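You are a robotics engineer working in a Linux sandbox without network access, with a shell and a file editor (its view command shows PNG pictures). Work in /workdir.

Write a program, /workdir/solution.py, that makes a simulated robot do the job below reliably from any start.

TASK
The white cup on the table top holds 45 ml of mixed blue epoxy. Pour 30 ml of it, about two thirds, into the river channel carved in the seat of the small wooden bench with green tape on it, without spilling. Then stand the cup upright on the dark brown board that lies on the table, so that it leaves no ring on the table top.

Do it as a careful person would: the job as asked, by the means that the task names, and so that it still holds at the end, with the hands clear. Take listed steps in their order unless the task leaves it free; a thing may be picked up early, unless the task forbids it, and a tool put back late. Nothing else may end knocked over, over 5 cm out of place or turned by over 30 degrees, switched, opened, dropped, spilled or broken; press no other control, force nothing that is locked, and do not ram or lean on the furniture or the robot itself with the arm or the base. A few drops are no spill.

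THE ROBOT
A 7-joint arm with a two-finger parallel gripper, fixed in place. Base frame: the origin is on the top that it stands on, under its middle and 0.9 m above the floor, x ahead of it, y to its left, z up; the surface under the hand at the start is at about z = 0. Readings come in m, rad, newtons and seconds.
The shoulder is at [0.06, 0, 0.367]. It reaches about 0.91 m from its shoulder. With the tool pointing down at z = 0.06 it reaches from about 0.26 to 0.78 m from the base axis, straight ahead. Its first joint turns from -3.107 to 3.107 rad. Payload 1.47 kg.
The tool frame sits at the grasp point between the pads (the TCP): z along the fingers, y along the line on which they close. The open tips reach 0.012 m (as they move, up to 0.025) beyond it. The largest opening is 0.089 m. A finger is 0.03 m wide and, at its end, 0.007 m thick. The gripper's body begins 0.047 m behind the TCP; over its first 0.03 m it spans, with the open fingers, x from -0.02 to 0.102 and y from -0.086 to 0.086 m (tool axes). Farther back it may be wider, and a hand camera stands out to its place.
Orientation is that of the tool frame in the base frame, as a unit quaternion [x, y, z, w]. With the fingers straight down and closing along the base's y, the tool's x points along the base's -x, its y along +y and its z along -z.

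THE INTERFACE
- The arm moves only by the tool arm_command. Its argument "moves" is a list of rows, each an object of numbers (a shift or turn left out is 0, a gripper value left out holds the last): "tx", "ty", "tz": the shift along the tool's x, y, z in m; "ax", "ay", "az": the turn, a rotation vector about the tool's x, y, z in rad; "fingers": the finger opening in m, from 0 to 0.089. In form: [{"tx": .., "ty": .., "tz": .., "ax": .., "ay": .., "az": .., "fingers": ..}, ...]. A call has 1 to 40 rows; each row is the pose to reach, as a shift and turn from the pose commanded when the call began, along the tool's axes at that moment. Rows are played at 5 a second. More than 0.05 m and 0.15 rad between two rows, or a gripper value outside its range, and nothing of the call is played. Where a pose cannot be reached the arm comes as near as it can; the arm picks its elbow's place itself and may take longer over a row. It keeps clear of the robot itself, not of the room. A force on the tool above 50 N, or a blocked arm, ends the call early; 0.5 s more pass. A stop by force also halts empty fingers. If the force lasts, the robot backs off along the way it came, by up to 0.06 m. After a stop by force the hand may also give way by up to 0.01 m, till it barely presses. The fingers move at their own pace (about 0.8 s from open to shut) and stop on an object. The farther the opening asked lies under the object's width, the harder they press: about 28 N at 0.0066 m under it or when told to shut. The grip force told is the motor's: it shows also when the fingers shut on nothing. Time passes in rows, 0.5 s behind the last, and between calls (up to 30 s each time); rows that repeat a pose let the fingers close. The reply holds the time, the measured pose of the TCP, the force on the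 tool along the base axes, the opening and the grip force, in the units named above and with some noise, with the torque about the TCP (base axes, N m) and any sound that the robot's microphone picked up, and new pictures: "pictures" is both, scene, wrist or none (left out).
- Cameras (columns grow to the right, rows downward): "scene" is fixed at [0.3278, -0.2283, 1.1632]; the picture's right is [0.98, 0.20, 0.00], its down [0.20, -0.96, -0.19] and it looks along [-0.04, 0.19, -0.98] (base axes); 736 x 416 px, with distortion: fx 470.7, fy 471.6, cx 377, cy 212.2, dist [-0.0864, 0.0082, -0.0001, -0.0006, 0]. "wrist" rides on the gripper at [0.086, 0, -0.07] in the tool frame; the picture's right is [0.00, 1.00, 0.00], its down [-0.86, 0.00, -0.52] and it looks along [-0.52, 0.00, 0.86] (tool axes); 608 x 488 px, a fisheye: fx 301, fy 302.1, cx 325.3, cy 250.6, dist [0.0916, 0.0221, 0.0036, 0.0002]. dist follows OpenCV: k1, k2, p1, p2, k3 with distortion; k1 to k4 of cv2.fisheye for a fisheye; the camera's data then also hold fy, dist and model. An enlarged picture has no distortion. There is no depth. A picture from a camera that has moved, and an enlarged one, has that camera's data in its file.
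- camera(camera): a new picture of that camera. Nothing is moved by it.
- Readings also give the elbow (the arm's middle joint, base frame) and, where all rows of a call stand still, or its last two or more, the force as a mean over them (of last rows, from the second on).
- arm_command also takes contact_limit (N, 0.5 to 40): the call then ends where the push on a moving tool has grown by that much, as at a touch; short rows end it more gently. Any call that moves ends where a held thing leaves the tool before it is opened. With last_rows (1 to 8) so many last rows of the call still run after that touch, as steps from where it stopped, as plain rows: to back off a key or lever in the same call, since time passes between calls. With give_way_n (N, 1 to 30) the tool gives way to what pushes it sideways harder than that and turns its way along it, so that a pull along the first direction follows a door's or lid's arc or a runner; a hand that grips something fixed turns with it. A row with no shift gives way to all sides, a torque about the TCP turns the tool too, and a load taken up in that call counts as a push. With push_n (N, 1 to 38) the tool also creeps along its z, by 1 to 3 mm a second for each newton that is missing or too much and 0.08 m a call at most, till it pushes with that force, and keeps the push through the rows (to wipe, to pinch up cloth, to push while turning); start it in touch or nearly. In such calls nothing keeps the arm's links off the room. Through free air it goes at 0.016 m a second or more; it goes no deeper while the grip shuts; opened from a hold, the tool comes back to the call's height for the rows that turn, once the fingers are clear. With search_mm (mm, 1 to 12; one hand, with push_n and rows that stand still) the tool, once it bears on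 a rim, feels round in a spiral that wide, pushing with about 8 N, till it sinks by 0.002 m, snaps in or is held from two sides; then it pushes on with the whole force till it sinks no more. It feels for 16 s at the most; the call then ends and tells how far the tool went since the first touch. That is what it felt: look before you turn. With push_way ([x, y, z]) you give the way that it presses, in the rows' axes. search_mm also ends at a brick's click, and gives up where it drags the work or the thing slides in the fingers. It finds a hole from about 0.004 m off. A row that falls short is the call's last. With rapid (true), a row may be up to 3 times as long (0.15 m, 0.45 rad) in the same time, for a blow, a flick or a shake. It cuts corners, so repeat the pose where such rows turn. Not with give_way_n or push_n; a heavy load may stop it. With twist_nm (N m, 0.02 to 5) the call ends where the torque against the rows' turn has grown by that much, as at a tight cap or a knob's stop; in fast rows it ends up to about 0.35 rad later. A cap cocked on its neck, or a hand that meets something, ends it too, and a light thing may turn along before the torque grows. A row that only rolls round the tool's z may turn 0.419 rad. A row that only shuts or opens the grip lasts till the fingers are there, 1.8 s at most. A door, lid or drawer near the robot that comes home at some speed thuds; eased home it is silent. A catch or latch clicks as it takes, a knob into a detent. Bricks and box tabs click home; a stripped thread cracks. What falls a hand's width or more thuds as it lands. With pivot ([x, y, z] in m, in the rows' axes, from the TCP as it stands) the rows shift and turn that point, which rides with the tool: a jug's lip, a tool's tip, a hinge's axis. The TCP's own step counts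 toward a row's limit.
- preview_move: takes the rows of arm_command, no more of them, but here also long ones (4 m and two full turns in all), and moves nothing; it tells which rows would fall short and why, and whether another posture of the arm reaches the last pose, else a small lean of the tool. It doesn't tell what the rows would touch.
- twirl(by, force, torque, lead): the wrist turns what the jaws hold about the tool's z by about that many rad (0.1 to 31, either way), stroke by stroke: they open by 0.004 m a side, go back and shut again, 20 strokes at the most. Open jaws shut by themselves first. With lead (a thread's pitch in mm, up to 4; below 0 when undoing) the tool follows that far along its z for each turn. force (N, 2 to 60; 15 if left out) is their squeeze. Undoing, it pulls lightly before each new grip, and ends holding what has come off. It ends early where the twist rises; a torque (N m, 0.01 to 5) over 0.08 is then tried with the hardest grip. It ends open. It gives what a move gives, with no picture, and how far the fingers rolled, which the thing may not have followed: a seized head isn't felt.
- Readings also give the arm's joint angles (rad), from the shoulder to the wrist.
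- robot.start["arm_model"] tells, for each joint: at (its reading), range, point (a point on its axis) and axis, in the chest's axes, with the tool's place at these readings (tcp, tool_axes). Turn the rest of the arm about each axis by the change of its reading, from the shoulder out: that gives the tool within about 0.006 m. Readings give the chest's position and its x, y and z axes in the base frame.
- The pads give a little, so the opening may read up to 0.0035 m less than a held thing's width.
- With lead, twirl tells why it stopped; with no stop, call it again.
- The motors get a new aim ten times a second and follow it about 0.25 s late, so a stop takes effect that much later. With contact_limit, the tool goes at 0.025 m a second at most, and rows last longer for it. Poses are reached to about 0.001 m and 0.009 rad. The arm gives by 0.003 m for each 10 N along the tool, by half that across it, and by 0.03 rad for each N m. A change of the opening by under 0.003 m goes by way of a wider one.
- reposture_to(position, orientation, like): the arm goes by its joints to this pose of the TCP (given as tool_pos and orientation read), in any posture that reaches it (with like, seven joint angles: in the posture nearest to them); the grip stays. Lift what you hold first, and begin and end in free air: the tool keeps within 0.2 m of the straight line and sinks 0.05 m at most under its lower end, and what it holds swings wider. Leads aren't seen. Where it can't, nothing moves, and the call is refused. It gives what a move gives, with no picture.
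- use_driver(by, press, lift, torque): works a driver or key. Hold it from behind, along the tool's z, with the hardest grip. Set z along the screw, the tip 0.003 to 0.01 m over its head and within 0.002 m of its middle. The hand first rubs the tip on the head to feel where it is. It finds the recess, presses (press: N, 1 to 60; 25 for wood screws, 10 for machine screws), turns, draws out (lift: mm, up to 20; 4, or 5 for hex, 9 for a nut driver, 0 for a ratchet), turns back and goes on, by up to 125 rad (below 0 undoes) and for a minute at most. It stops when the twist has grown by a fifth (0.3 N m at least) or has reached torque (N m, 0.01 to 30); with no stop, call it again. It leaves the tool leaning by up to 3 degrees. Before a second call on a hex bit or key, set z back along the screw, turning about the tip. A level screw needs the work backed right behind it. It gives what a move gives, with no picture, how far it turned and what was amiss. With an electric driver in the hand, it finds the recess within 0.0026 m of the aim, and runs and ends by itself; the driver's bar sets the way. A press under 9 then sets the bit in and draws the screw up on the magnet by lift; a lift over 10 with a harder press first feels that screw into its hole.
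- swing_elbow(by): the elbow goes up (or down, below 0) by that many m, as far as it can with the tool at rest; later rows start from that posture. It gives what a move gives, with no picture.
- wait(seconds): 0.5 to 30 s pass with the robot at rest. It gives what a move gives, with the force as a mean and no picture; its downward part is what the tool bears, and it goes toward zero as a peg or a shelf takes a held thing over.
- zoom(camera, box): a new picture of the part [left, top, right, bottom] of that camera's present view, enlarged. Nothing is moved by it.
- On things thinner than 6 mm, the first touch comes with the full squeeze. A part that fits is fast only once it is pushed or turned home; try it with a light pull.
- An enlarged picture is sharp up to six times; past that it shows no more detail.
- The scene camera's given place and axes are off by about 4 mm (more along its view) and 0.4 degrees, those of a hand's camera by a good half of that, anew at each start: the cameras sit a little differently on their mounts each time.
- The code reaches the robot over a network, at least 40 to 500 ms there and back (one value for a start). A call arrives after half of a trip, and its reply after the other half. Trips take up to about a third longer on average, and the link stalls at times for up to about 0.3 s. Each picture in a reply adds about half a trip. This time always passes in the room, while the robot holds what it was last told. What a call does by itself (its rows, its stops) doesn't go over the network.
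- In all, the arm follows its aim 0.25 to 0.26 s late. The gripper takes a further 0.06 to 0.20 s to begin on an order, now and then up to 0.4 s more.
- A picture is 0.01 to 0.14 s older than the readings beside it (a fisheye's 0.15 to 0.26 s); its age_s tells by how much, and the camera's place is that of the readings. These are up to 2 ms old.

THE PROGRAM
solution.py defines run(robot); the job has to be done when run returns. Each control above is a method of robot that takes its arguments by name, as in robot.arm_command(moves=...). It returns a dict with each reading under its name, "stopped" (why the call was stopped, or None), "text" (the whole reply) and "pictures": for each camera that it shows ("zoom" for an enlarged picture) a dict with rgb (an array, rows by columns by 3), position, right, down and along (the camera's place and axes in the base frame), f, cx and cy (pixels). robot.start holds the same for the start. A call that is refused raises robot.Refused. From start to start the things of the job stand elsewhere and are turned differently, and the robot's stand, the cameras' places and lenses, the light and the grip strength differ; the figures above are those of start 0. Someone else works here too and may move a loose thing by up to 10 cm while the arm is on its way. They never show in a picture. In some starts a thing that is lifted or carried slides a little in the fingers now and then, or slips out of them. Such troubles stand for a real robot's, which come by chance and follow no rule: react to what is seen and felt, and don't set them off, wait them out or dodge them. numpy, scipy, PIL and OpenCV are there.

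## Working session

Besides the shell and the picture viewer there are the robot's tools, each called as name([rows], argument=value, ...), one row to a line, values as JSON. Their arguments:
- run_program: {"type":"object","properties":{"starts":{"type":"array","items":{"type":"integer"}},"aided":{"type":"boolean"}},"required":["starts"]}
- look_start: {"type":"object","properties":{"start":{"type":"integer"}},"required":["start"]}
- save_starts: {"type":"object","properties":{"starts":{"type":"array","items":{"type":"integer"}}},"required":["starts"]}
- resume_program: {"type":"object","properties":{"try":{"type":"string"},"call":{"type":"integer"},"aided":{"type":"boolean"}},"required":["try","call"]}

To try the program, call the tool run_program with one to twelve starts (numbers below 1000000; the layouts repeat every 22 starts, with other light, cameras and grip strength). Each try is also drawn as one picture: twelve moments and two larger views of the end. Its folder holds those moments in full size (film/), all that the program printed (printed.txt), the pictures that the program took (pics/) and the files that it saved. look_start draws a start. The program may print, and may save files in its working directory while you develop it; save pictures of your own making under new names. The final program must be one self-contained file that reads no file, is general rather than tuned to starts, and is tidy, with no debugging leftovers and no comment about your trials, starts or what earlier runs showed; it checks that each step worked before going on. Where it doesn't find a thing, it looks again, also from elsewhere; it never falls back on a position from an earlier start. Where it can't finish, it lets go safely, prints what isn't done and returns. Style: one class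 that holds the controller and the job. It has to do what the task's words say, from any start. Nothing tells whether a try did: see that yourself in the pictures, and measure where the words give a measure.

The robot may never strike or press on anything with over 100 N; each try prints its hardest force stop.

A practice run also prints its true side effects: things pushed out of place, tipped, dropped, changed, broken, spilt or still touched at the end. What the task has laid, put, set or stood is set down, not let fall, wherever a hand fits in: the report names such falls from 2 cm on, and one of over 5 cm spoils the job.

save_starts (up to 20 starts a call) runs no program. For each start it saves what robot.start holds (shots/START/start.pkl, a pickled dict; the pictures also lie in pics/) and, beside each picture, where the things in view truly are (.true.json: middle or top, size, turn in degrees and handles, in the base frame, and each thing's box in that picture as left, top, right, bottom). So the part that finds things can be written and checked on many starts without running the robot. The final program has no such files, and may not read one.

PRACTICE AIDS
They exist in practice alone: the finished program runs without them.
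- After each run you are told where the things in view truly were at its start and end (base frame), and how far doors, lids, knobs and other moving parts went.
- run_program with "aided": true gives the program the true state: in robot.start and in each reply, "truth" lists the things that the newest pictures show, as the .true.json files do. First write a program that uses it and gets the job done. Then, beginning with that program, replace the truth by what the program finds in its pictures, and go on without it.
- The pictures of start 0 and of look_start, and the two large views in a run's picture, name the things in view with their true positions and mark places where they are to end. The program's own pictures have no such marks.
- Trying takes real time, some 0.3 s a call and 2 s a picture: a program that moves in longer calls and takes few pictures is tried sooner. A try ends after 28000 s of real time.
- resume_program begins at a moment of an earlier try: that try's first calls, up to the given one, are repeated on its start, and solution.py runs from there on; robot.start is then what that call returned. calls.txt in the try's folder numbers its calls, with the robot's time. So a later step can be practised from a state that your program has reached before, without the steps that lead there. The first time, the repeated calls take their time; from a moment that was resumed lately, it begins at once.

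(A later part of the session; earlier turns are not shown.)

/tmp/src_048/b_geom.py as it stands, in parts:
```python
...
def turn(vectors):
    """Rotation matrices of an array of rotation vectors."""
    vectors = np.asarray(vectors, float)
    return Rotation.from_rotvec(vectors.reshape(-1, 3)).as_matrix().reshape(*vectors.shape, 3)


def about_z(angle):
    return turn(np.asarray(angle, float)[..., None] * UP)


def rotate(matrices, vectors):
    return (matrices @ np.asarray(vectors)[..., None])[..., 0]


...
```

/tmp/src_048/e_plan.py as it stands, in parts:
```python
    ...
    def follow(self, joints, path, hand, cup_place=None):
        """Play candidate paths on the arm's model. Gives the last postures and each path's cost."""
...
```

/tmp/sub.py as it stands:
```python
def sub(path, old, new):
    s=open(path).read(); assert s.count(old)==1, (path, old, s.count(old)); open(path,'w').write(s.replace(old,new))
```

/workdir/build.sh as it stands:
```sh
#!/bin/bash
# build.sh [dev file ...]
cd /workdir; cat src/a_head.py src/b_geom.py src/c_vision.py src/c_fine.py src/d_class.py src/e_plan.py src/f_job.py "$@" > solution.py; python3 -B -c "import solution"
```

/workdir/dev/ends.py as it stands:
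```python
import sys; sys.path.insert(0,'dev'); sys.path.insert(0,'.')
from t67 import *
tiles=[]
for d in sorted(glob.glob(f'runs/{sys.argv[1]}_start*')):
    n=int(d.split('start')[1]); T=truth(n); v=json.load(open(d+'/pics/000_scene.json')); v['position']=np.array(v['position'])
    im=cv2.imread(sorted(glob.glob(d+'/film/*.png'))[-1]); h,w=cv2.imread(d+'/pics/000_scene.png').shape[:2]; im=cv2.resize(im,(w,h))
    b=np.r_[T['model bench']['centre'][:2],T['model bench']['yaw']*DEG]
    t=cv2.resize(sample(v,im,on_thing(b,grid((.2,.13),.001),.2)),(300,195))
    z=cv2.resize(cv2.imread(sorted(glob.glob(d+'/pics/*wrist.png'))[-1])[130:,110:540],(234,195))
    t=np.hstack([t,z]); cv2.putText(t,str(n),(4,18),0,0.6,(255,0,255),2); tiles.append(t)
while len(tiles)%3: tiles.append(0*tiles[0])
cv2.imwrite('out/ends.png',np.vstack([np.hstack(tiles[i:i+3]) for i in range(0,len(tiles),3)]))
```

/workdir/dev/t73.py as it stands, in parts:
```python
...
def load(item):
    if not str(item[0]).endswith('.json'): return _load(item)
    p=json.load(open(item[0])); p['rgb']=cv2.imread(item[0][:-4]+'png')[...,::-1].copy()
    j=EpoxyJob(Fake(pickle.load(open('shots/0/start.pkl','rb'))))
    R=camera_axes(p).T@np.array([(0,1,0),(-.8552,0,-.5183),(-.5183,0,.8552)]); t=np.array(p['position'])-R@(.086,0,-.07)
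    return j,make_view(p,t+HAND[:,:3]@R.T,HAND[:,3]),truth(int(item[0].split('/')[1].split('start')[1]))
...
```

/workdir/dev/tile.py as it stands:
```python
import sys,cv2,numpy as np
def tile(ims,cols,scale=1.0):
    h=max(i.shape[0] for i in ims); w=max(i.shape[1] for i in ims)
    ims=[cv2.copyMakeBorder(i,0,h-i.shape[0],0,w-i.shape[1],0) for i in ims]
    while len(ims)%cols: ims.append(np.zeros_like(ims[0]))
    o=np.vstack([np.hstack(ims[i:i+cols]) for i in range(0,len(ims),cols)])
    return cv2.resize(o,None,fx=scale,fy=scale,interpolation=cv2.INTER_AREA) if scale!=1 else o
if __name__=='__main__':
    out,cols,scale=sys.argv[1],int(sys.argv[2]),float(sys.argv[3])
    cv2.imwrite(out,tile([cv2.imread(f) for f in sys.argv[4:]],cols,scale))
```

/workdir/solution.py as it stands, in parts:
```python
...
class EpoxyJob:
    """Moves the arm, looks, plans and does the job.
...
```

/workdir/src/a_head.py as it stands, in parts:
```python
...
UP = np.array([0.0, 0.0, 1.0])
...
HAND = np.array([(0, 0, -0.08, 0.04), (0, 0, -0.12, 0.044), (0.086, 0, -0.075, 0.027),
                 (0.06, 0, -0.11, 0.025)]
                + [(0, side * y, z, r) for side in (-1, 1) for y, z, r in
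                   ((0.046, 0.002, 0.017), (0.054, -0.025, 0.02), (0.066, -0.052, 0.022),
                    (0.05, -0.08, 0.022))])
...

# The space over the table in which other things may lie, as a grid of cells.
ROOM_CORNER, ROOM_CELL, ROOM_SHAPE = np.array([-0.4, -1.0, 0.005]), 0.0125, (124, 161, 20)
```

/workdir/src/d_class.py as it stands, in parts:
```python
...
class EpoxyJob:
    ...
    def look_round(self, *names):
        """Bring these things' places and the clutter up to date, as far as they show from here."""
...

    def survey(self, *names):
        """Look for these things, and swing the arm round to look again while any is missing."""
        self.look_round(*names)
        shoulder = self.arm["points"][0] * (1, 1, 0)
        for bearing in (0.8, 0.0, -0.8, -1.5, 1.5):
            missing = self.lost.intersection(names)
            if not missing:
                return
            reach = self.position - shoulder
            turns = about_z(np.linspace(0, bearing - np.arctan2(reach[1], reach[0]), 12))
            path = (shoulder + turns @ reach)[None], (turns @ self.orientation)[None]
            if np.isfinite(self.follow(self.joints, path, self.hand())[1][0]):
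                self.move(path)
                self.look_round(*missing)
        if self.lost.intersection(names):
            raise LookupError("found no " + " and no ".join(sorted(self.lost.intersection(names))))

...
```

```bash
cd /workdir; P=runs/056_start166/pics; python dev/tile.py out/t166.png 2 1.0 $P/001_scene.png $P/005_scene.png $P/014_wrist.png $P/018_wrist.png; cat dev/t75.py; cat dev/t78.py; python dev/ends.py 056
```

```text
import sys; sys.path.insert(0,'dev'); sys.path.insert(0,'.')
from t73 import *
_s=S.search_table; LAST=[]
def st(*a):
    r=_s(*a); LAST.append(r); return r
S.search_table=st
_f=S.fit_outline; FO=[]
def fo(*a):
    r=_f(*a); FO.append(r); return r
S.fit_outline=fo
def one(item):
    j,v,T=load(item); b=np.r_[T['model bench']['centre'][:2],T['model bench']['yaw']*DEG]; bo=np.r_[T['walnut offcut']['centre'][:2],(T['walnut offcut']['yaw']+90)*DEG]
    d=[float(np.mean(x-y)) for x,y in zip(colours(v),OLD.colours(v))]
    spot_bench(v); s,p=LAST[-1]; ok=fit_bench(v,p,70) is not None; _,seen,found=FO[-1]; n=len(seen)-70
    o=[item[:2],np.round(d,2),visible(v,on_thing(b,grid(SEAT_HALF,.01),.2)).mean(),s,spacing(p,b)+.1*abs(wrap(p[2]-b[2])),ok,f'{found[:n].sum()}/{seen[:n].sum()} {found[n:].sum()}/{seen[n:].sum()}']
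    spot_board(v); s,p=LAST[-1]; ok=fit_board(v,p,70) is not None; _,seen,found=FO[-1]
    return o+[visible(v,on_thing(bo,grid(BOARD_HALF,.01),.019)).mean(),s,spacing(p,bo),ok,f'{found.sum()}/{seen.sum()}']
if __name__=='__main__':
    items=[(n,c) for n in sorted(int(m[6:]) for m in glob.glob('shots/*')) for c in ('scene','wrist')]
    with Pool(2) as p: O=p.map(one,items,4)
    print('white changed'); [print(' ',o[0],o[1]) for o in O if abs(o[1]).max()>.04]
    for name,k,th in (('bench',2,.9),('board',7,.55)):
        print(name,'missed or weak though visible')
        for o in O:
            if o[k]>.7 and (o[k+1]<th+.07 or o[k+2]>.04 or not o[k+3]): print(' ',o[0],np.round(o[k:k+3],3),*o[k+3:k+5])
        print(name,'false'); 
        for o in sorted([o for o in O if o[k+2]>.05],key=lambda o:-o[k+1])[:6]: print(' ',o[0],np.round(o[k:k+3],3),*o[k+3:k+5])
        print(name,'false that pass the fit',[(o[0],round(o[k+1],2)) for o in O if o[k+2]>.05 and o[k+3]])
        print(name,'true that pass the fit but not the score',[(o[0],round(o[k+1],2)) for o in O if o[k+2]<.05 and o[k+3] and o[k+1]<th])
import sys; sys.path.insert(0,'dev'); sys.path.insert(0,'.')
from t75 import *
from level import V
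d=sys.argv[1]; T=truth(int(d.split('start')[1])); b=np.r_[T['model bench']['centre'][:2],T['model bench']['yaw']*DEG]
for f in sorted(glob.glob(d+'/pics/*.json'))[2:]:
    v=V(f) if 'scene' in f else load((f,'wrist'))[1]
    spot_bench(v); s,p=LAST[-1]; o=f'{f[-14:]} {np.round(v["position"],2)} vis {visible(v,on_thing(b,grid(SEAT_HALF,.01),.2)).mean():.2f} score {s:.2f} off {spacing(p,b):.3f} {wrap(p[2]-b[2]):.2f}'
    ok=fit_bench(v,b,70) is not None; _,seen,found=FO[-1]; n=len(seen)-70
    l,w,y=[np.median(sample(v,c,on_thing(b,grid(SEAT_HALF,.01),.2))) for c in colours(v)]
    print(o,ok,f'{found[:n].sum()}/{seen[:n].sum()} {found[n:].sum()}/{seen[n:].sum()} col {l:.2f} {w:.2f} {y:.2f}')
```

View /workdir/out/t166.png

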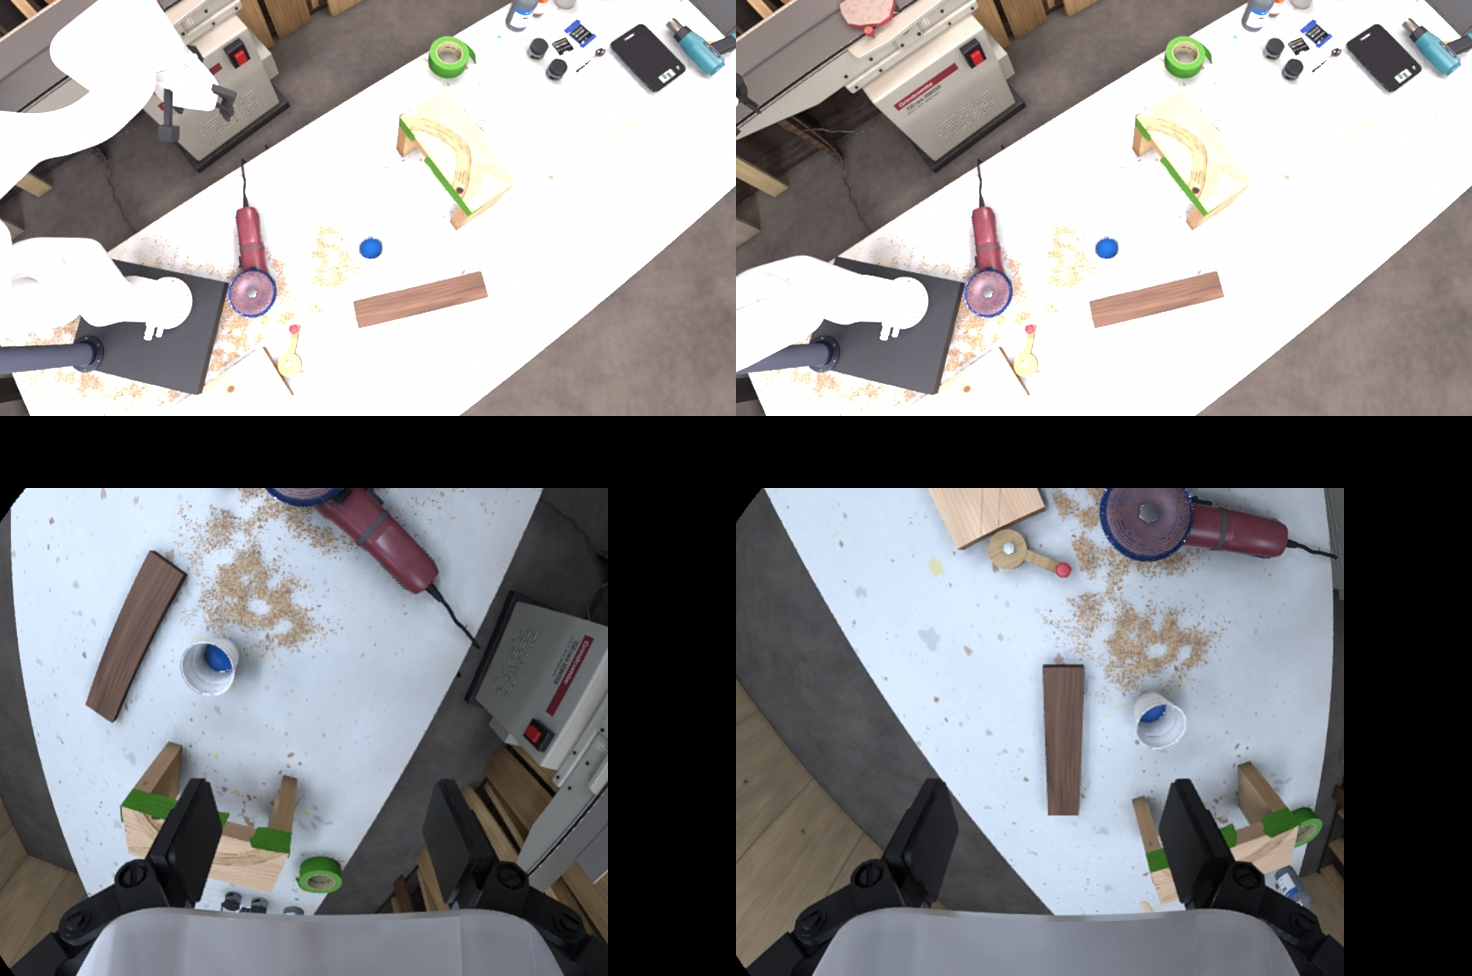

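View /workdir/out/ends.png

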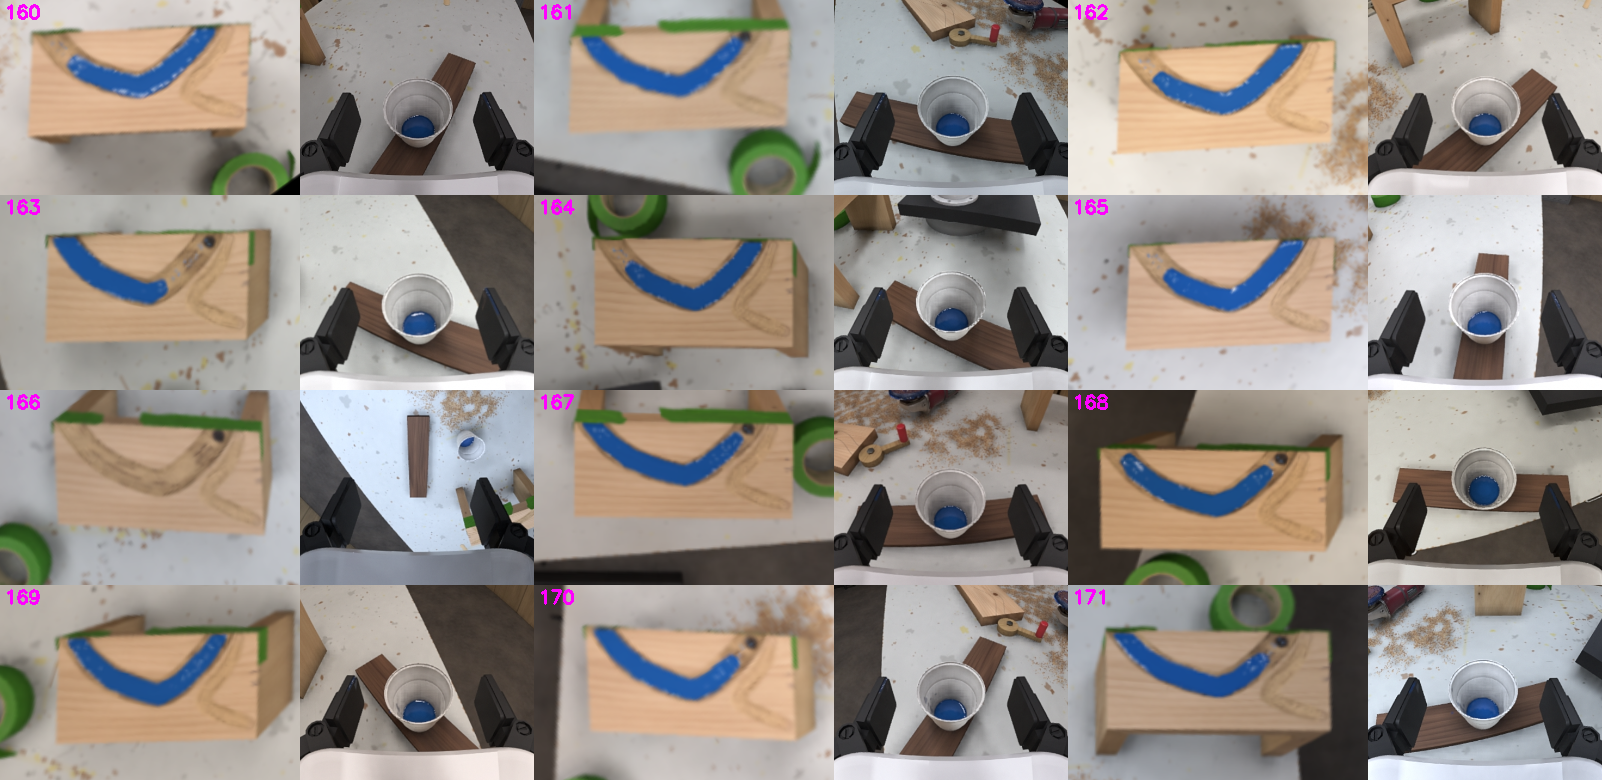

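```bash
cd /workdir; export OMP_NUM_THREADS=1 OPENBLAS_NUM_THREADS=1; python dev/level.py 056; tail -n 5 runs/056_start*/printed.txt; cat dev/t73.py | head -30; cat dev/level.py
```

```text
160 said 30 | first 45.0 (67) last 15.2 (62) poured 29.7 | area 57
161 said 30 | first 48.9 (66) last 19.3 (63) poured 29.6 | area 64
162 said 30 | first 41.3 (67) last 11.7 (60) poured 29.6 | area 59
163 said 29 | first 48.0 (68) last 14.3 (61) poured 33.7 | area 49
164 said 28 | first 46.2 (65) last 17.8 (57) poured 28.4 | area 56
165 said 30 | first 47.2 (65) last 18.1 (60) poured 29.1 | area 58
166 list index out of range
167 said 31 | first 45.8 (64) last 15.6 (64) poured 30.2 | area 60
168 said 30 | first 42.3 (108) last 13.8 (106) poured 28.4 | area 59
169 said 31 | first 43.5 (66) last 12.1 (56) poured 31.3 | area 65
170 said 30 | first 43.9 (62) last 12.2 (60) poured 31.7 | area 59
171 said 30 | first 44.8 (67) last 11.4 (57) poured 33.4 | area 60
==> runs/056_start160/printed.txt <==
Poured about 30 ml into the channel.
The cup stands on the board.

==> runs/056_start161/printed.txt <==
Poured about 30 ml into the channel.
The cup stands on the board.

==> runs/056_start162/printed.txt <==
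Poured about 30 ml into the channel.
The cup stands on the board.

==> runs/056_start163/printed.txt <==
Poured about 29 ml into the channel.
The cup stands on the board.

==> runs/056_start164/printed.txt <==
Poured about 28 ml into the channel.
The cup stands on the board.

==> runs/056_start165/printed.txt <==
Poured about 30 ml into the channel.
The cup stands on the board.

==> runs/056_start166/printed.txt <==
Trouble: found no bench.
Not done: 30 ml were to be poured; about 0 ml have left the cup.
Not done: the cup is not on the board.

==> runs/056_start167/printed.txt <==
Poured about 31 ml into the channel.
The cup stands on the board.

==> runs/056_start168/printed.txt <==
Poured about 30 ml into the channel.
The cup stands on the board.

==> runs/056_start169/printed.txt <==
Poured about 31 ml into the channel.
The cup stands on the board.

==> runs/056_start170/printed.txt <==
Poured about 30 ml into the channel.
The cup stands on the board.

==> runs/056_start171/printed.txt <==
Poured about 30 ml into the channel.
The cup stands on the board.
import sys; sys.path.insert(0,'dev'); sys.path.insert(0,'.')
from t72 import *
import t72
_load=t72.load
def load(item):
    if not str(item[0]).endswith('.json'): return _load(item)
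    p=json.load(open(item[0])); p['rgb']=cv2.imread(item[0][:-4]+'png')[...,::-1].copy()
    j=EpoxyJob(Fake(pickle.load(open('shots/0/start.pkl','rb'))))
    R=camera_axes(p).T@np.array([(0,1,0),(-.8552,0,-.5183),(-.5183,0,.8552)]); t=np.array(p['position'])-R@(.086,0,-.07)
    return j,make_view(p,t+HAND[:,:3]@R.T,HAND[:,3]),truth(int(item[0].split('/')[1].split('start')[1]))
t72.load=load
def one(item):
    j,v,T=load(item); c=np.array(T['mixing cup']['centre'])
    j.bench=np.r_[T['model bench']['centre'][:2],T['model bench']['yaw']*DEG]; j.board=np.r_[T['walnut offcut']['centre'][:2],(T['walnut offcut']['yaw']+90)*DEG]
    t=time.time()
    o=[s for b in (0,BOARD_HEIGHT,SEAT_HEIGHT) for s in spot_cups(v,j.volume,b) if abs(b-j.support(s[1]))<.001]; t=time.time()-t
    z=(0,c*np.nan)
    old=max([s for b in (0,BOARD_HEIGHT) for s in [OLD.spot_cup(v,j.volume,b)] if s[1] is not None and abs(s[1][2]-j.support(s[1]))<.001 and spacing(s[1],c)<.05],key=score_of,default=z)
    return (item,item[1],max([s for s in o if spacing(s[1],c)<.05],key=score_of,default=z),max([s for s in o if spacing(s[1],c)>=.05],key=score_of,default=z),c,t,old)
if __name__=='__main__':
    items=[(n,c) for n in sorted(int(m[6:]) for m in glob.glob('shots/*')) for c in ('scene','wrist')]
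    items+=[o for o in pickle.load(open('/tmp/t71.pkl','rb')) if o[2]<.42 and o[4]<3]
    items+=[(f,'wrist') for f in sorted(glob.glob('runs/050_start139/pics/*wrist.json'))]
    with Pool(2) as p: R=p.map(one,items,4)
    pickle.dump(R,open('/tmp/t73.pkl','wb'))
    f=lambda s,c: f'{s[0]:.2f} d{spacing(s[1],c)*1000:.0f}'
    print('time',np.percentile([r[5] for r in R],(50,90,100)),len(R),'found old',sum(r[6][0]>0 for r in R),'new',[int(sum(r[2][0]>t for r in R)) for t in (.45,.6,.72,.8)])
    for cam in ('scene','wrist'): print(cam,'err new',np.percentile([spacing(r[2][1],r[4])*1000 for r in R if r[2][0]>.45 and r[1]==cam],(50,90,99,100)).round(1),'old',np.percentile([spacing(r[6][1],r[4])*1000 for r in R if r[6][0]>.45 and r[1]==cam],(50,90,99,100)).round(1))
    W=[r for r in sorted(R,key=lambda r:r[2][0]) if r[1]=='scene' and isinstance(r[0][0],int) and r[2][0]<.85 or r[6][0]>0 and r[2][0]<.55]
    print('TRUE weak'); [print(' ',*r[0][:4],f(r[2],r[4]),f'old {r[6][0]:.2f}') for r in W[:60]]
# independent amount: seeming size of the pool in the standing cup, last against first close-up; and wetted area in the channel
import sys,re; sys.path.insert(0,'dev'); sys.path.insert(0,'.')
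from t67 import *
def V(f):
    p=json.load(open(f)); p['rgb']=cv2.imread(f[:-4]+'png')[...,::-1].copy(); return make_view(p,np.array([[9,9,9.]]),np.array([.01]))
def fit(v,base,vol):
    level,r=pool_of(vol); m=(v['log'][...,2]-v['log'][...,0])>.6; ys,xs=np.nonzero(m); w=rays(v,np.array(v['rgb'].shape[1::-1])/2.)
    mid=v['position']+w*(base+level-v['position'][2])/w[2]
    s=trace_pool(v,mid,np.eye(3),r,.012,.003)
    def mis(x):
        l,r=pool_of(x[2]); return off_circle(v['position'],s,np.r_[mid[:2]+x[:2],base+l],np.eye(3),r,0)
    x,c=settle(mis,np.r_[0,0,vol],(.001,.001,3),.00015)
    s=s[through_mouth(v['position'],s,np.r_[mid[:2]+x[:2],base+CUP_HEIGHT],np.eye(3),.0055)]
    x,c=settle(mis,x,(.001,.001,3),.00015); return x[2],c.sum()
def one(d):
    n=int(d.split('start')[1]); z=sorted(glob.glob(d+'/pics/*zoom.json'))
    try: (a,na),(b,nb)=fit(V(z[0]),0,45),fit(V(z[-1]),.019,15)
    except Exception as e: return f'{n} {e}'
    T=truth(n); v=json.load(open(d+'/pics/000_scene.json')); v['position']=np.array(v['position'])
    im=cv2.imread(sorted(glob.glob(d+'/film/*.png'))[-1]); h,w=cv2.imread(d+'/pics/000_scene.png').shape[:2]; im=cv2.resize(im,(w,h))
    t=sample(v,im,on_thing(np.r_[T['model bench']['centre'][:2],T['model bench']['yaw']*DEG],grid((.16,.085),.001),.2)).astype(int)
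    said=re.search(r'about (\d+)',open(d+'/printed.txt').read()).group(1)
    return f'{n} said {said} | first {a:.1f} ({na}) last {b:.1f} ({nb}) poured {a-b:.1f} | area {((t[...,0]-t[...,2])>25).sum()/100:.0f}'
if __name__=='__main__':
    with Pool(2) as p: print('\n'.join(p.map(one,[d for r in sys.argv[1:] for d in sorted(glob.glob(f'runs/{r}_start*'))])))
```

```bash
cd /workdir; cat /tmp/sub.py; python - <<'E'
import sys; sys.path.insert(0,'/tmp')
from sub import sub
sub('src/d_class.py','''        """Look for these things, and swing the arm round to look again while any is missing."""
        self.look_round(*names)
        shoulder = self.arm["points"][0] * (1, 1, 0)
        for bearing in (0.8, 0.0, -0.8, -1.5, 1.5):
            missing = self.lost.intersection(names)
            if not missing:
                return
            reach = self.position - shoulder
            turns = about_z(np.linspace(0, bearing - np.arctan2(reach[1], reach[0]), 12))
            path = (shoulder + turns @ reach)[None], (turns @ self.orientation)[None]
''','''        """Look for these things, and look again from elsewhere while any is missing."""
        self.look_round(*names)
        for index, bearing in enumerate(NEAR_BEARINGS + FAR_BEARINGS):
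            missing = self.lost.intersection(names)
            if not missing:
                return
            path = self.swing_path(bearing, far=index >= len(NEAR_BEARINGS))
''')
sub('src/d_class.py','''    def survey(self, *names):
''','''    def swing_path(self, bearing, far):
        """The hand swung round the robot to a bearing; to see far, it also goes to the lookout."""
        share = np.linspace(0, 1, 12)[:, None]
        shoulder = self.arm["points"][0] * (1, 1, 0)
        reach, tip = self.position - shoulder, np.zeros(3)
        start = np.arctan2(reach[1], reach[0])
        if far:
            reach = reach + share * (about_z(start) @ LOOKOUT - reach)
            if self.hold is None:
                tip = Rotation.align_vectors(about_z(start) @ LOOKOUT_SIGHT,
                                             self.orientation @ WRIST_SIGHT)[0].as_rotvec()
        turns = turn(share * (bearing - start) * UP)
        return ((shoulder + rotate(turns, reach))[None],
                (turns @ turn(share * tip) @ self.orientation)[None])

    def survey(self, *names):
''')
sub('src/a_head.py','''# The space over the table in which''','''# Things are sought at these bearings, the far ones from a lookout: the place of the TCP and the
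# sight of the hand's camera, at bearing zero. WRIST_SIGHT is that sight in the tool frame.
NEAR_BEARINGS, FAR_BEARINGS = (0.8, 0.0, -0.8, -1.5, 1.5), (-1.0, -0.5, 0.0, 0.5, 1.0, 1.5, -1.5)
LOOKOUT, LOOKOUT_SIGHT, WRIST_SIGHT = (0.52, 0, 0.53), (0.74, 0, -0.67), (-0.52, 0, 0.86)

# The space over the table in which''')
E
./build.sh; cat > dev/t80.py <<'E'
import sys; sys.path.insert(0,'dev'); sys.path.insert(0,'.')
from t73 import *
for n in range(22):
    j,v,T=load((n,'wrist')); o=''
    b=np.array(T['model bench']['centre']); p0=j.position.copy()
    for i,be in enumerate(NEAR_BEARINGS+FAR_BEARINGS):
        p=j.swing_path(be,i>=5); q,c=j.follow(j.joints,p,HAND); o+=f' {c[0]:.1f}'
        if np.isfinite(c[0]): j.joints,j.position,j.orientation=q[0],p[0][0,-1],p[1][0,-1]
    pol=lambda b: f'r{np.hypot(b[0]-.06,b[1]):.2f} b{np.arctan2(b[1],b[0]-.06):+.2f}'
    print(n,p0.round(2),'bench',pol(b),'cup',pol(T['mixing cup']['centre']),'board',pol(T['walnut offcut']['centre']),o)
E
export OMP_NUM_THREADS=1 OPENBLAS_NUM_THREADS=1; python dev/t80.py; ls dev | grep -v '^t[0-9]'
```

```text
def sub(path, old, new):
    s=open(path).read(); assert s.count(old)==1, (path, old, s.count(old)); open(path,'w').write(s.replace(old,new))
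0 [0.44 0.06 0.48] bench r0.35 b-0.64 cup r0.59 b+0.21 board r0.37 b+0.76  0.0 0.0 0.0 0.0 0.3 0.3 0.0 0.0 0.0 0.1 0.5 0.7
1 [0.37 0.38 0.51] bench r0.40 b-0.50 cup r0.30 b+0.14 board r0.55 b+0.42  0.0 0.0 0.0 0.0 0.1 0.1 0.0 0.1 0.1 0.2 0.3 0.3
2 [ 0.35 -0.15  0.48] bench r0.68 b+0.25 cup r0.56 b-0.57 board r0.81 b-0.40  inf 0.0 0.0 0.0 inf 0.1 0.0 0.0 0.0 inf inf 0.4
3 [ 0.37 -0.15  0.47] bench r0.45 b-0.33 cup r0.25 b+0.43 board r0.57 b+0.37  inf 0.0 0.0 0.0 inf 0.1 0.1 0.0 0.0 inf inf 0.5
4 [ 0.42 -0.16  0.52] bench r0.89 b+0.01 cup r0.61 b+0.01 board r0.90 b-0.31  0.0 0.0 0.0 0.1 inf 2.5 2.5 2.0 1.4 0.9 1.8 3.2
5 [ 0.39 -0.27  0.44] bench r0.64 b+0.17 cup r0.63 b-0.55 board r0.79 b-0.36  0.0 0.0 0.0 0.0 1.4 1.4 0.5 0.4 0.3 0.1 3.9 4.0
6 [0.42 0.3  0.45] bench r0.69 b+0.78 cup r0.42 b+0.06 board r0.83 b+0.32  0.0 0.0 0.0 0.0 0.1 0.2 0.2 0.3 0.4 0.6 0.8 0.9
7 [0.17 0.38 0.48] bench r0.41 b+0.29 cup r0.35 b+0.81 board r0.63 b+1.23  0.0 0.0 0.0 0.0 0.1 0.1 0.0 0.0 0.0 0.0 0.0 0.1
8 [ 0.34 -0.32  0.53] bench r0.70 b-0.07 cup r0.61 b-0.37 board r0.67 b-0.53  0.0 0.0 0.0 0.0 0.8 0.8 0.3 0.3 0.2 0.1 1.2 1.3
9 [ 0.21 -0.45  0.45] bench r0.71 b-0.08 cup r0.54 b-0.32 board r0.74 b-0.70  0.1 0.0 0.0 0.0 0.6 0.5 0.0 0.0 0.0 0.6 inf 0.6
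10 [0.35 0.3  0.54] bench r0.30 b-0.88 cup r0.53 b+0.05 board r0.33 b+0.30  0.0 0.0 0.0 0.0 0.1 0.1 0.1 0.2 0.3 0.4 0.5 0.5
11 [ 0.41 -0.28  0.48] bench r0.51 b-0.15 cup r0.76 b-0.48 board r0.70 b-0.80  0.0 0.0 0.0 0.0 0.9 0.9 0.5 0.4 0.3 0.2 2.0 2.1
12 [ 0.08 -0.37  0.49] bench r0.81 b-0.92 cup r0.53 b-1.10 board r0.64 b-1.37  inf 0.0 0.0 0.0 inf 0.0 0.0 0.0 1.1 inf inf 1.2
13 [ 0.4  -0.28  0.49] bench r0.34 b-0.87 cup r0.25 b+0.54 board r0.53 b+0.29  0.0 0.0 0.0 0.0 1.2 1.1 0.5 0.4 0.3 0.1 1.8 1.9
14 [ 0.31 -0.33  0.52] bench r0.47 b-0.94 cup r0.41 b+0.07 board r0.39 b+0.94  0.0 0.0 0.0 0.0 inf 0.2 0.1 0.1 0.0 0.0 inf 0.3
15 [ 0.14 -0.33  0.52] bench r0.84 b-0.25 cup r0.47 b-0.50 board r0.82 b-0.75  inf 0.0 0.0 0.0 inf 0.0 0.0 0.0 0.0 inf inf 0.1
16 [0.47 0.26 0.53] bench r0.47 b+0.40 cup r0.34 b+1.01 board r0.65 b+1.25  0.0 0.0 0.0 0.0 0.1 0.5 0.7 1.0 1.4 1.9 2.6 2.7
17 [0.1  0.45 0.49] bench r0.45 b+0.09 cup r0.42 b+0.75 board r0.44 b+1.21  0.0 0.0 0.0 0.0 0.1 0.1 0.0 0.0 0.0 0.0 0.0 0.1
18 [ 0.25 -0.4   0.44] bench r0.75 b-0.11 cup r0.69 b-0.54 board r0.97 b-0.47  0.0 0.0 0.0 0.0 inf 0.0 0.0 0.0 0.0 0.3 inf 0.4
19 [0.48 0.22 0.44] bench r0.34 b-1.07 cup r0.43 b+0.03 board r0.29 b+0.24  0.0 0.0 0.0 0.0 0.1 0.7 1.0 1.4 1.9 2.4 3.1 3.1
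20 [0.3  0.11 0.51] bench r0.89 b+0.02 cup r0.83 b-0.25 board r0.67 b-0.41  0.0 0.0 0.0 0.3 0.3 0.1 0.0 0.0 0.1 0.4 0.9 1.0
21 [ 0.31 -0.22  0.48] bench r0.77 b+0.25 cup r0.55 b-0.17 board r0.81 b-0.57  0.1 0.1 0.0 0.2 inf 0.5 0.5 0.4 0.3 0.2 2.1 2.1
base.py
cam.py
ends.py
exp_pour1.py
h1.py
kin.py
level.py
lib.py
mont.py
p1.py
p2.py
p3.py
p4.py
snaps.py
tile.py
tp.py
x1.py
x10.py
x11.py
x12.py
x13.py
x14.py
x15.py
x16.py
x17.py
x2.py
x3.py
x4.py
x5.py
x6.py
x7.py
x8.py
x9.py
```

```bash
cd /workdir; cp solution.py /tmp/plain_057.py; cat > dev/x18.py <<'E'


_make_view = make_view
def make_view(picture, middles, radii):
    if "log" not in picture and picture["rgb"].shape[1] == 736 and (picture["rgb"].min(-1) > 250).mean() < 0.25:
        g = 400 / np.percentile(picture["rgb"], 75)
        picture = dict(picture, rgb=np.clip(picture["rgb"] * g, 0, 255).astype(np.uint8))
    return _make_view(picture, middles, radii)
_lr = EpoxyJob.look_round
def look_round(self, *names):
    _lr(self, *names)
    print("look", names, round(self.reply["time_s"]), self.position.round(2), "lost", self.lost, [None if getattr(self, n) is None else np.round(getattr(self, n), 3).tolist() for n in names])
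EpoxyJob.look_round = look_round
_rc = EpoxyJob.recheck
def recheck(self, name, view):
    _rc(self, name, view); print("recheck", name, np.round(getattr(self, name), 3))
EpoxyJob.recheck = recheck
E
./build.sh dev/x18.py
```

```text
(no output)
```

run_program(starts=[166,4,15,20,18,21])

```text
start 166: the program ran to its end; ended at 47 s after 20 calls; force stops 0; side effects: none; picture: runs/057_start166/film.png
truly, at the start (base frame, m): mixing cup middle [0.3, -0.468, 0.047], turned -172.0 degrees; model bench middle [0.55, -0.642, 0.1], turned -136.0 degrees; walnut offcut middle [0.19, -0.624, 0.01], turned 23.0 degrees
truly, at the end (base frame, m): mixing cup middle [0.3, -0.468, 0.047], turned -172.0 degrees; model bench middle [0.55, -0.642, 0.1], turned -136.0 degrees; walnut offcut middle [0.19, -0.624, 0.01], turned 23.0 degrees; short tape strip middle [0.587, -0.517, 0.183], turned -136.0 degrees
truly, parts that move: rasp disc turns from 0 (shut) to 360 (open) degrees: 0 at the start, 0 to 0 on the way, 0 at the end; cam clamp lever turns from 0 (shut) to 90 (open) degrees: 0 at the start, 0 to 0 on the way, 0 at the end
look ('cup', 'bench', 'board') 0 [ 0.43 -0.13  0.44] lost {'bench', 'board'} [[0.297, -0.465, -0.0], None, None]
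look ('bench', 'board') 9 [0.33 0.28 0.44] lost {'bench', 'board'} [None, None]
look ('bench', 'board') 16 [ 0.46 -0.    0.44] lost {'bench', 'board'} [None, None]
look ('bench', 'board') 24 [ 0.33 -0.28  0.44] lost {'bench'} [None, [0.187, -0.622, 1.973]]
look ('bench',) 31 [ 0.09 -0.39  0.44] lost {'bench'} [None]
look ('bench',) 39 [ 0.52 -0.25  0.53] lost {'bench'} [None]
Trouble: found no bench.
Not done: 30 ml were to be poured; about 0 ml have left the cup.
Not done: the cup is not on the board.

start 4: the program ran to its end; ended at 130 s after 62 calls; force stops 0; side effects: none; picture: runs/057_start4/film.png
truly, at the start (base frame, m): mixing cup middle [0.672, 0.007, 0.047], turned 29.0 degrees; model bench middle [0.953, 0.009, 0.1], turned 7.0 degrees; walnut offcut middle [0.916, -0.271, 0.01], turned -93.0 degrees
truly, at the end (base frame, m): mixing cup middle [0.841, -0.272, 0.066], turned -33.0 degrees; model bench middle [0.953, 0.009, 0.1], turned 7.0 degrees; walnut offcut middle [0.916, -0.271, 0.01], turned -93.0 degrees; short tape strip middle [0.849, -0.073, 0.183], turned 7.0 degrees; long tape strip middle [1.021, -0.038, 0.178], turned 7.0 degrees
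truly, parts that move: rasp disc turns from 0 (shut) to 360 (open) degrees: 0 at the start, 0 to 0 on the way, 0 at the end; tape tail turns from -8 (shut) to 120 (open) degrees: 0 at the start, 0 to 0 on the way, 0 at the end
look ('cup', 'bench', 'board') 0 [ 0.42 -0.16  0.52] lost set() [[0.673, 0.01, 0.0], [0.953, 0.006, 0.135], [0.914, -0.27, 3.076]]
look ('cup', 'bench', 'board') 13 [ 0.66 -0.05  0.36] lost set() [[0.674, 0.009, -0.0], [0.955, 0.011, 0.125], [0.922, -0.275, 3.079]]
look ('bench',) 39 [ 0.67 -0.    0.31] lost set() [[0.954, 0.01, 0.135]]
look ('bench',) 48 [ 0.9  -0.05  0.31] lost set() [[0.954, 0.01, 0.135]]
recheck bench [0.958 0.012 0.115]
look ('board',) 99 [ 0.9  -0.05  0.31] lost set() [[0.922, -0.275, 3.079]]
look ('board',) 105 [ 0.83 -0.27  0.31] lost set() [[0.92, -0.275, 3.086]]
recheck board [ 0.92  -0.275  3.086]
recheck board [ 0.92  -0.275  3.086]
recheck board [ 0.919 -0.27   3.083]
Poured about 31 ml into the channel.
The cup stands on the board.

start 15: the program ran to its end; ended at 151 s after 80 calls; force stops 0; side effects: none; picture: runs/057_start15/film.png
truly, at the start (base frame, m): mixing cup middle [0.473, -0.227, 0.047], turned 47.0 degrees; model bench middle [0.879, -0.205, 0.1], turned -108.0 degrees; walnut offcut middle [0.659, -0.563, 0.01], turned 116.0 degrees
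truly, at the end (base frame, m): mixing cup middle [0.64, -0.574, 0.066], turned 106.0 degrees; model bench middle [0.879, -0.205, 0.1], turned -108.0 degrees; walnut offcut middle [0.659, -0.563, 0.01], turned 116.0 degrees; long tape strip middle [0.792, -0.244, 0.178], turned -108.0 degrees
truly, parts that move: rasp disc turns from 0 (shut) to 360 (open) degrees: 0 at the start, 0 to 0 on the way, 0 at the end; cam clamp lever turns from 0 (shut) to 90 (open) degrees: 0 at the start, 0 to 0 on the way, 0 at the end; grinder switch slides from 0 (shut) to 12 (open) mm: 0 at the start, 0 to 0 on the way, 0 at the end; clamp drawer slides from 0 (shut) to 380 (open) mm: 0 at the start, 0 to 0 on the way, 0 at the end
look ('cup', 'bench', 'board') 0 [ 0.14 -0.33  0.52] lost {'bench'} [[0.472, -0.227, -0.0], None, [0.658, -0.567, 0.457]]
look ('bench',) 8 [0.4  0.   0.52] lost {'bench'} [None]
look ('bench',) 14 [ 0.3  -0.25  0.52] lost {'bench'} [None]
look ('bench',) 20 [ 0.09 -0.34  0.52] lost {'bench'} [None]
look ('bench',) 25 [ 0.34 -0.44  0.53] lost {'bench'} [None]
look ('bench',) 31 [ 0.52 -0.25  0.53] lost {'bench'} [None]
look ('bench',) 36 [0.58 0.   0.53] lost set() [[0.879, -0.205, 4.39]]
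look ('cup', 'bench', 'board') 44 [ 0.51 -0.19  0.36] lost set() [[0.472, -0.232, -0.0], [0.879, -0.205, 4.39], [0.659, -0.564, 0.467]]
look ('bench',) 68 [ 0.48 -0.22  0.31] lost set() [[0.879, -0.205, 4.39]]
look ('bench',) 76 [ 0.84 -0.25  0.31] lost set() [[0.879, -0.205, 4.39]]
recheck bench [ 0.879 -0.205  4.39 ]
look ('board',) 125 [ 0.84 -0.25  0.31] lost set() [[0.658, -0.564, 0.467]]
look ('board',) 131 [ 0.64 -0.57  0.31] lost set() [[0.658, -0.564, 0.467]]
recheck board [ 0.658 -0.564  0.467]
recheck board [ 0.66  -0.563  0.463]
recheck board [ 0.66  -0.564  0.46 ]
Poured about 30 ml into the channel.
The cup stands on the board.

start 20: the program ran to its end; ended at 76 s after 40 calls; force stops 0; side effects: mixing cup is still touched; picture: runs/057_start20/film.png
truly, at the start (base frame, m): mixing cup middle [0.866, -0.204, 0.047], turned 96.0 degrees; model bench middle [0.952, 0.022, 0.1], turned 15.0 degrees; walnut offcut middle [0.672, -0.269, 0.01], turned -7.0 degrees; rasp disc middle [0.333, -0.057, 0.101], turned to 0.0 degrees (shut 0.0, open 360.0)
truly, at the end (base frame, m): mixing cup middle [0.909, 0.042, 0.301], turned 76.0 degrees; model bench middle [0.952, 0.022, 0.1], turned 15.0 degrees; walnut offcut middle [0.672, -0.269, 0.01], turned -7.0 degrees; short tape strip middle [0.86, -0.078, 0.183], turned 15.0 degrees; long tape strip middle [1.028, -0.015, 0.178], turned 15.0 degrees; wide tape roll middle [1.148, 0.235, 0.024], turned 0.0 degrees
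truly, parts that move: rasp disc turns from 0 (shut) to 360 (open) degrees: 0 at the start, 0 to 0 on the way, 0 at the end
look ('cup', 'bench', 'board') 0 [0.3  0.11 0.51] lost set() [[0.867, -0.205, -0.0], [0.946, 0.018, 0.265], [0.668, -0.271, 1.436]]
look ('cup', 'bench', 'board') 11 [ 0.81 -0.22  0.35] lost set() [[0.867, -0.202, -0.0], [0.956, 0.026, 0.272], [0.668, -0.271, 1.436]]
look ('bench',) 37 [ 0.86 -0.21  0.31] lost set() [[0.956, 0.026, 0.272]]
look ('bench',) 44 [0.9  0.05 0.31] lost set() [[0.956, 0.026, 0.272]]
Trouble: the bench does not show where it was.
look ('bench',) 57 [0.9  0.04 0.31] lost {'bench'} [[0.956, 0.026, 0.272]]
Trouble: found no bench.
look ('board',) 64 [0.9  0.04 0.31] lost {'bench'} [[0.674, -0.27, 1.456]]
Trouble: found no way back with the cup.
Trouble: found no way back with the cup.
Trouble: found no way back with the cup.
Not done: 30 ml were to be poured; about 0 ml have left the cup.
Not done: found no safe place to let go of the cup.

start 18: the program ran to its end; ended at 138 s after 68 calls; force stops 0; side effects: none; picture: runs/057_start18/film.png
truly, at the start (base frame, m): mixing cup middle [0.65, -0.354, 0.047], turned -4.0 degrees; model bench middle [0.803, -0.082, 0.1], turned 6.0 degrees; walnut offcut middle [0.922, -0.441, 0.01], turned 85.0 degrees
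truly, at the end (base frame, m): mixing cup middle [0.789, -0.427, 0.066], turned -47.0 degrees; model bench middle [0.803, -0.082, 0.1], turned 6.0 degrees; walnut offcut middle [0.922, -0.441, 0.01], turned 85.0 degrees; short tape strip middle [0.697, -0.161, 0.183], turned 6.0 degrees; long tape strip middle [0.869, -0.13, 0.178], turned 6.0 degrees
truly, parts that move: rasp disc turns from 0 (shut) to 360 (open) degrees: 0 at the start, 0 to 0 on the way, 0 at the end; grinder switch slides from 0 (shut) to 12 (open) mm: 0 at the start, 0 to 0 on the way, 0 at the end; cam clamp lever turns from 0 (shut) to 90 (open) degrees: 0 at the start, 0 to 0 on the way, 0 at the end
look ('cup', 'bench', 'board') 0 [ 0.25 -0.4   0.44] lost {'bench'} [[0.659, -0.363, -0.0], None, [0.917, -0.445, 3.047]]
look ('bench',) 10 [0.37 0.31 0.44] lost {'bench'} [None]
look ('bench',) 16 [ 0.5  -0.    0.43] lost set() [[0.802, -0.084, 0.104]]
look ('cup', 'bench', 'board') 29 [ 0.61 -0.39  0.36] lost set() [[0.648, -0.353, -0.0], [0.802, -0.079, 0.114], [0.926, -0.442, 3.05]]
look ('bench',) 54 [ 0.64 -0.36  0.31] lost set() [[0.802, -0.078, 0.107]]
look ('bench',) 61 [ 0.73 -0.07  0.32] lost set() [[0.802, -0.078, 0.107]]
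recheck bench [ 0.801 -0.082  0.101]
look ('board',) 109 [ 0.73 -0.07  0.31] lost set() [[0.926, -0.442, 3.05]]
look ('board',) 115 [ 0.78 -0.43  0.31] lost set() [[0.926, -0.441, 3.05]]
recheck board [ 0.926 -0.442  3.05 ]
recheck board [ 0.926 -0.441  3.047]
recheck board [ 0.923 -0.439  3.054]
Poured about 30 ml into the channel.
The cup stands on the board.

start 21: the program ran to its end; ended at 142 s after 68 calls; force stops 0; side effects: none; picture: runs/057_start21/film.png
truly, at the start (base frame, m): mixing cup middle [0.603, -0.094, 0.047], turned -19.0 degrees; model bench middle [0.805, 0.187, 0.1], turned -155.0 degrees; walnut offcut middle [0.741, -0.44, 0.01], turned 81.0 degrees; rasp disc middle [0.233, -0.057, 0.101], turned to 0.0 degrees (shut 0.0, open 360.0)
truly, at the end (base frame, m): mixing cup middle [0.745, -0.441, 0.066], turned -83.0 degrees; model bench middle [0.805, 0.187, 0.1], turned -155.0 degrees; walnut offcut middle [0.741, -0.44, 0.01], turned 81.0 degrees
truly, parts that move: rasp disc turns from 0 (shut) to 360 (open) degrees: 0 at the start, 0 to 0 on the way, 0 at the end; cam clamp lever turns from 0 (shut) to 90 (open) degrees: 0 at the start, 0 to 0 on the way, 0 at the end
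look ('cup', 'bench', 'board') 0 [ 0.31 -0.22  0.48] lost {'board', 'bench'} [[0.605, -0.097, -0.0], None, None]
look ('board', 'bench') 9 [0.29 0.24 0.48] lost {'board', 'bench'} [None, None]
look ('board', 'bench') 16 [ 0.39 -0.    0.48] lost set() [[0.742, -0.44, 2.985], [0.803, 0.186, 3.588]]
look ('cup', 'bench', 'board') 29 [ 0.58 -0.15  0.36] lost set() [[0.602, -0.094, -0.0], [0.803, 0.187, 3.581], [0.744, -0.441, 2.988]]
look ('bench',) 54 [ 0.6  -0.1   0.31] lost set() [[0.803, 0.187, 3.581]]
look ('bench',) 61 [0.74 0.18 0.31] lost set() [[0.803, 0.187, 3.581]]
recheck bench [0.802 0.186 3.565]
look ('board',) 111 [0.74 0.18 0.31] lost set() [[0.743, -0.441, 2.988]]
look ('board',) 119 [ 0.73 -0.44  0.32] lost set() [[0.743, -0.441, 2.991]]
recheck board [ 0.742 -0.442  2.998]
recheck board [ 0.742 -0.442  2.998]
recheck board [ 0.737 -0.44   2.991]
Poured about 29 ml into the channel.
The cup stands on the board.
```

```bash
cd /workdir; ls runs/057_start20/pics runs/057_start166/pics | grep png | tr '\n' ' '; cat runs/057_start20/calls.txt | tail -22 | tr '\n' ';'; P=runs/057_start20/pics; W=$(ls $P/*wrist.png | tail -6); python dev/tile.py out/t.png 3 0.9 $W $(ls runs/057_start166/pics/*wrist.png | tail -1) $(ls runs/057_start15/pics/*wrist.png | sed -n '7,8p'); cat $P/$(ls $P | grep wrist.json | tail -1)
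```

```text
000_scene.png 000_wrist.png 001_scene.png 002_wrist.png 005_scene.png 006_wrist.png 009_scene.png 010_wrist.png 013_scene.png 014_wrist.png 017_scene.png 018_wrist.png 021_scene.png 022_wrist.png 000_scene.png 000_wrist.png 001_scene.png 002_wrist.png 005_scene.png 006_wrist.png 009_wrist.png 010_zoom.png 013_wrist.png 020_wrist.png 022_scene.png 023_wrist.png 026_scene.png 027_wrist.png 028_wrist.png 031_wrist.png 032_scene.png 035_wrist.png 037_scene.png 038_wrist.png 042_scene.png 043_wrist.png 19 44.0 s arm_command;20 44.1 s camera;21 44.4 s camera;22 47.2 s camera;23 51.1 s arm_command;24 51.3 s camera;25 52.5 s camera;26 55.6 s arm_command;27 57.3 s wait;28 57.5 s camera;29 58.0 s camera;30 58.3 s camera;31 62.3 s arm_command;32 64.0 s wait;33 64.2 s camera;34 64.5 s camera;35 67.4 s arm_command;36 69.1 s wait;37 70.7 s arm_command;38 72.4 s wait;39 73.9 s arm_command;40 75.6 s wait;{"position": [0.8322, 0.0411, 0.4033], "right": [-0.0116, -0.9991, -0.0409], "down": [-0.5803, 0.0401, -0.8134], "along": [0.8142, 0.0143, -0.5803], "f": 301.0, "cx": 325.3, "cy": 250.6, "fy": 302.1, "dist": [0.0916, 0.0221, 0.0036, 0.0002], "model": "fisheye", "age_s": 0.175}
```

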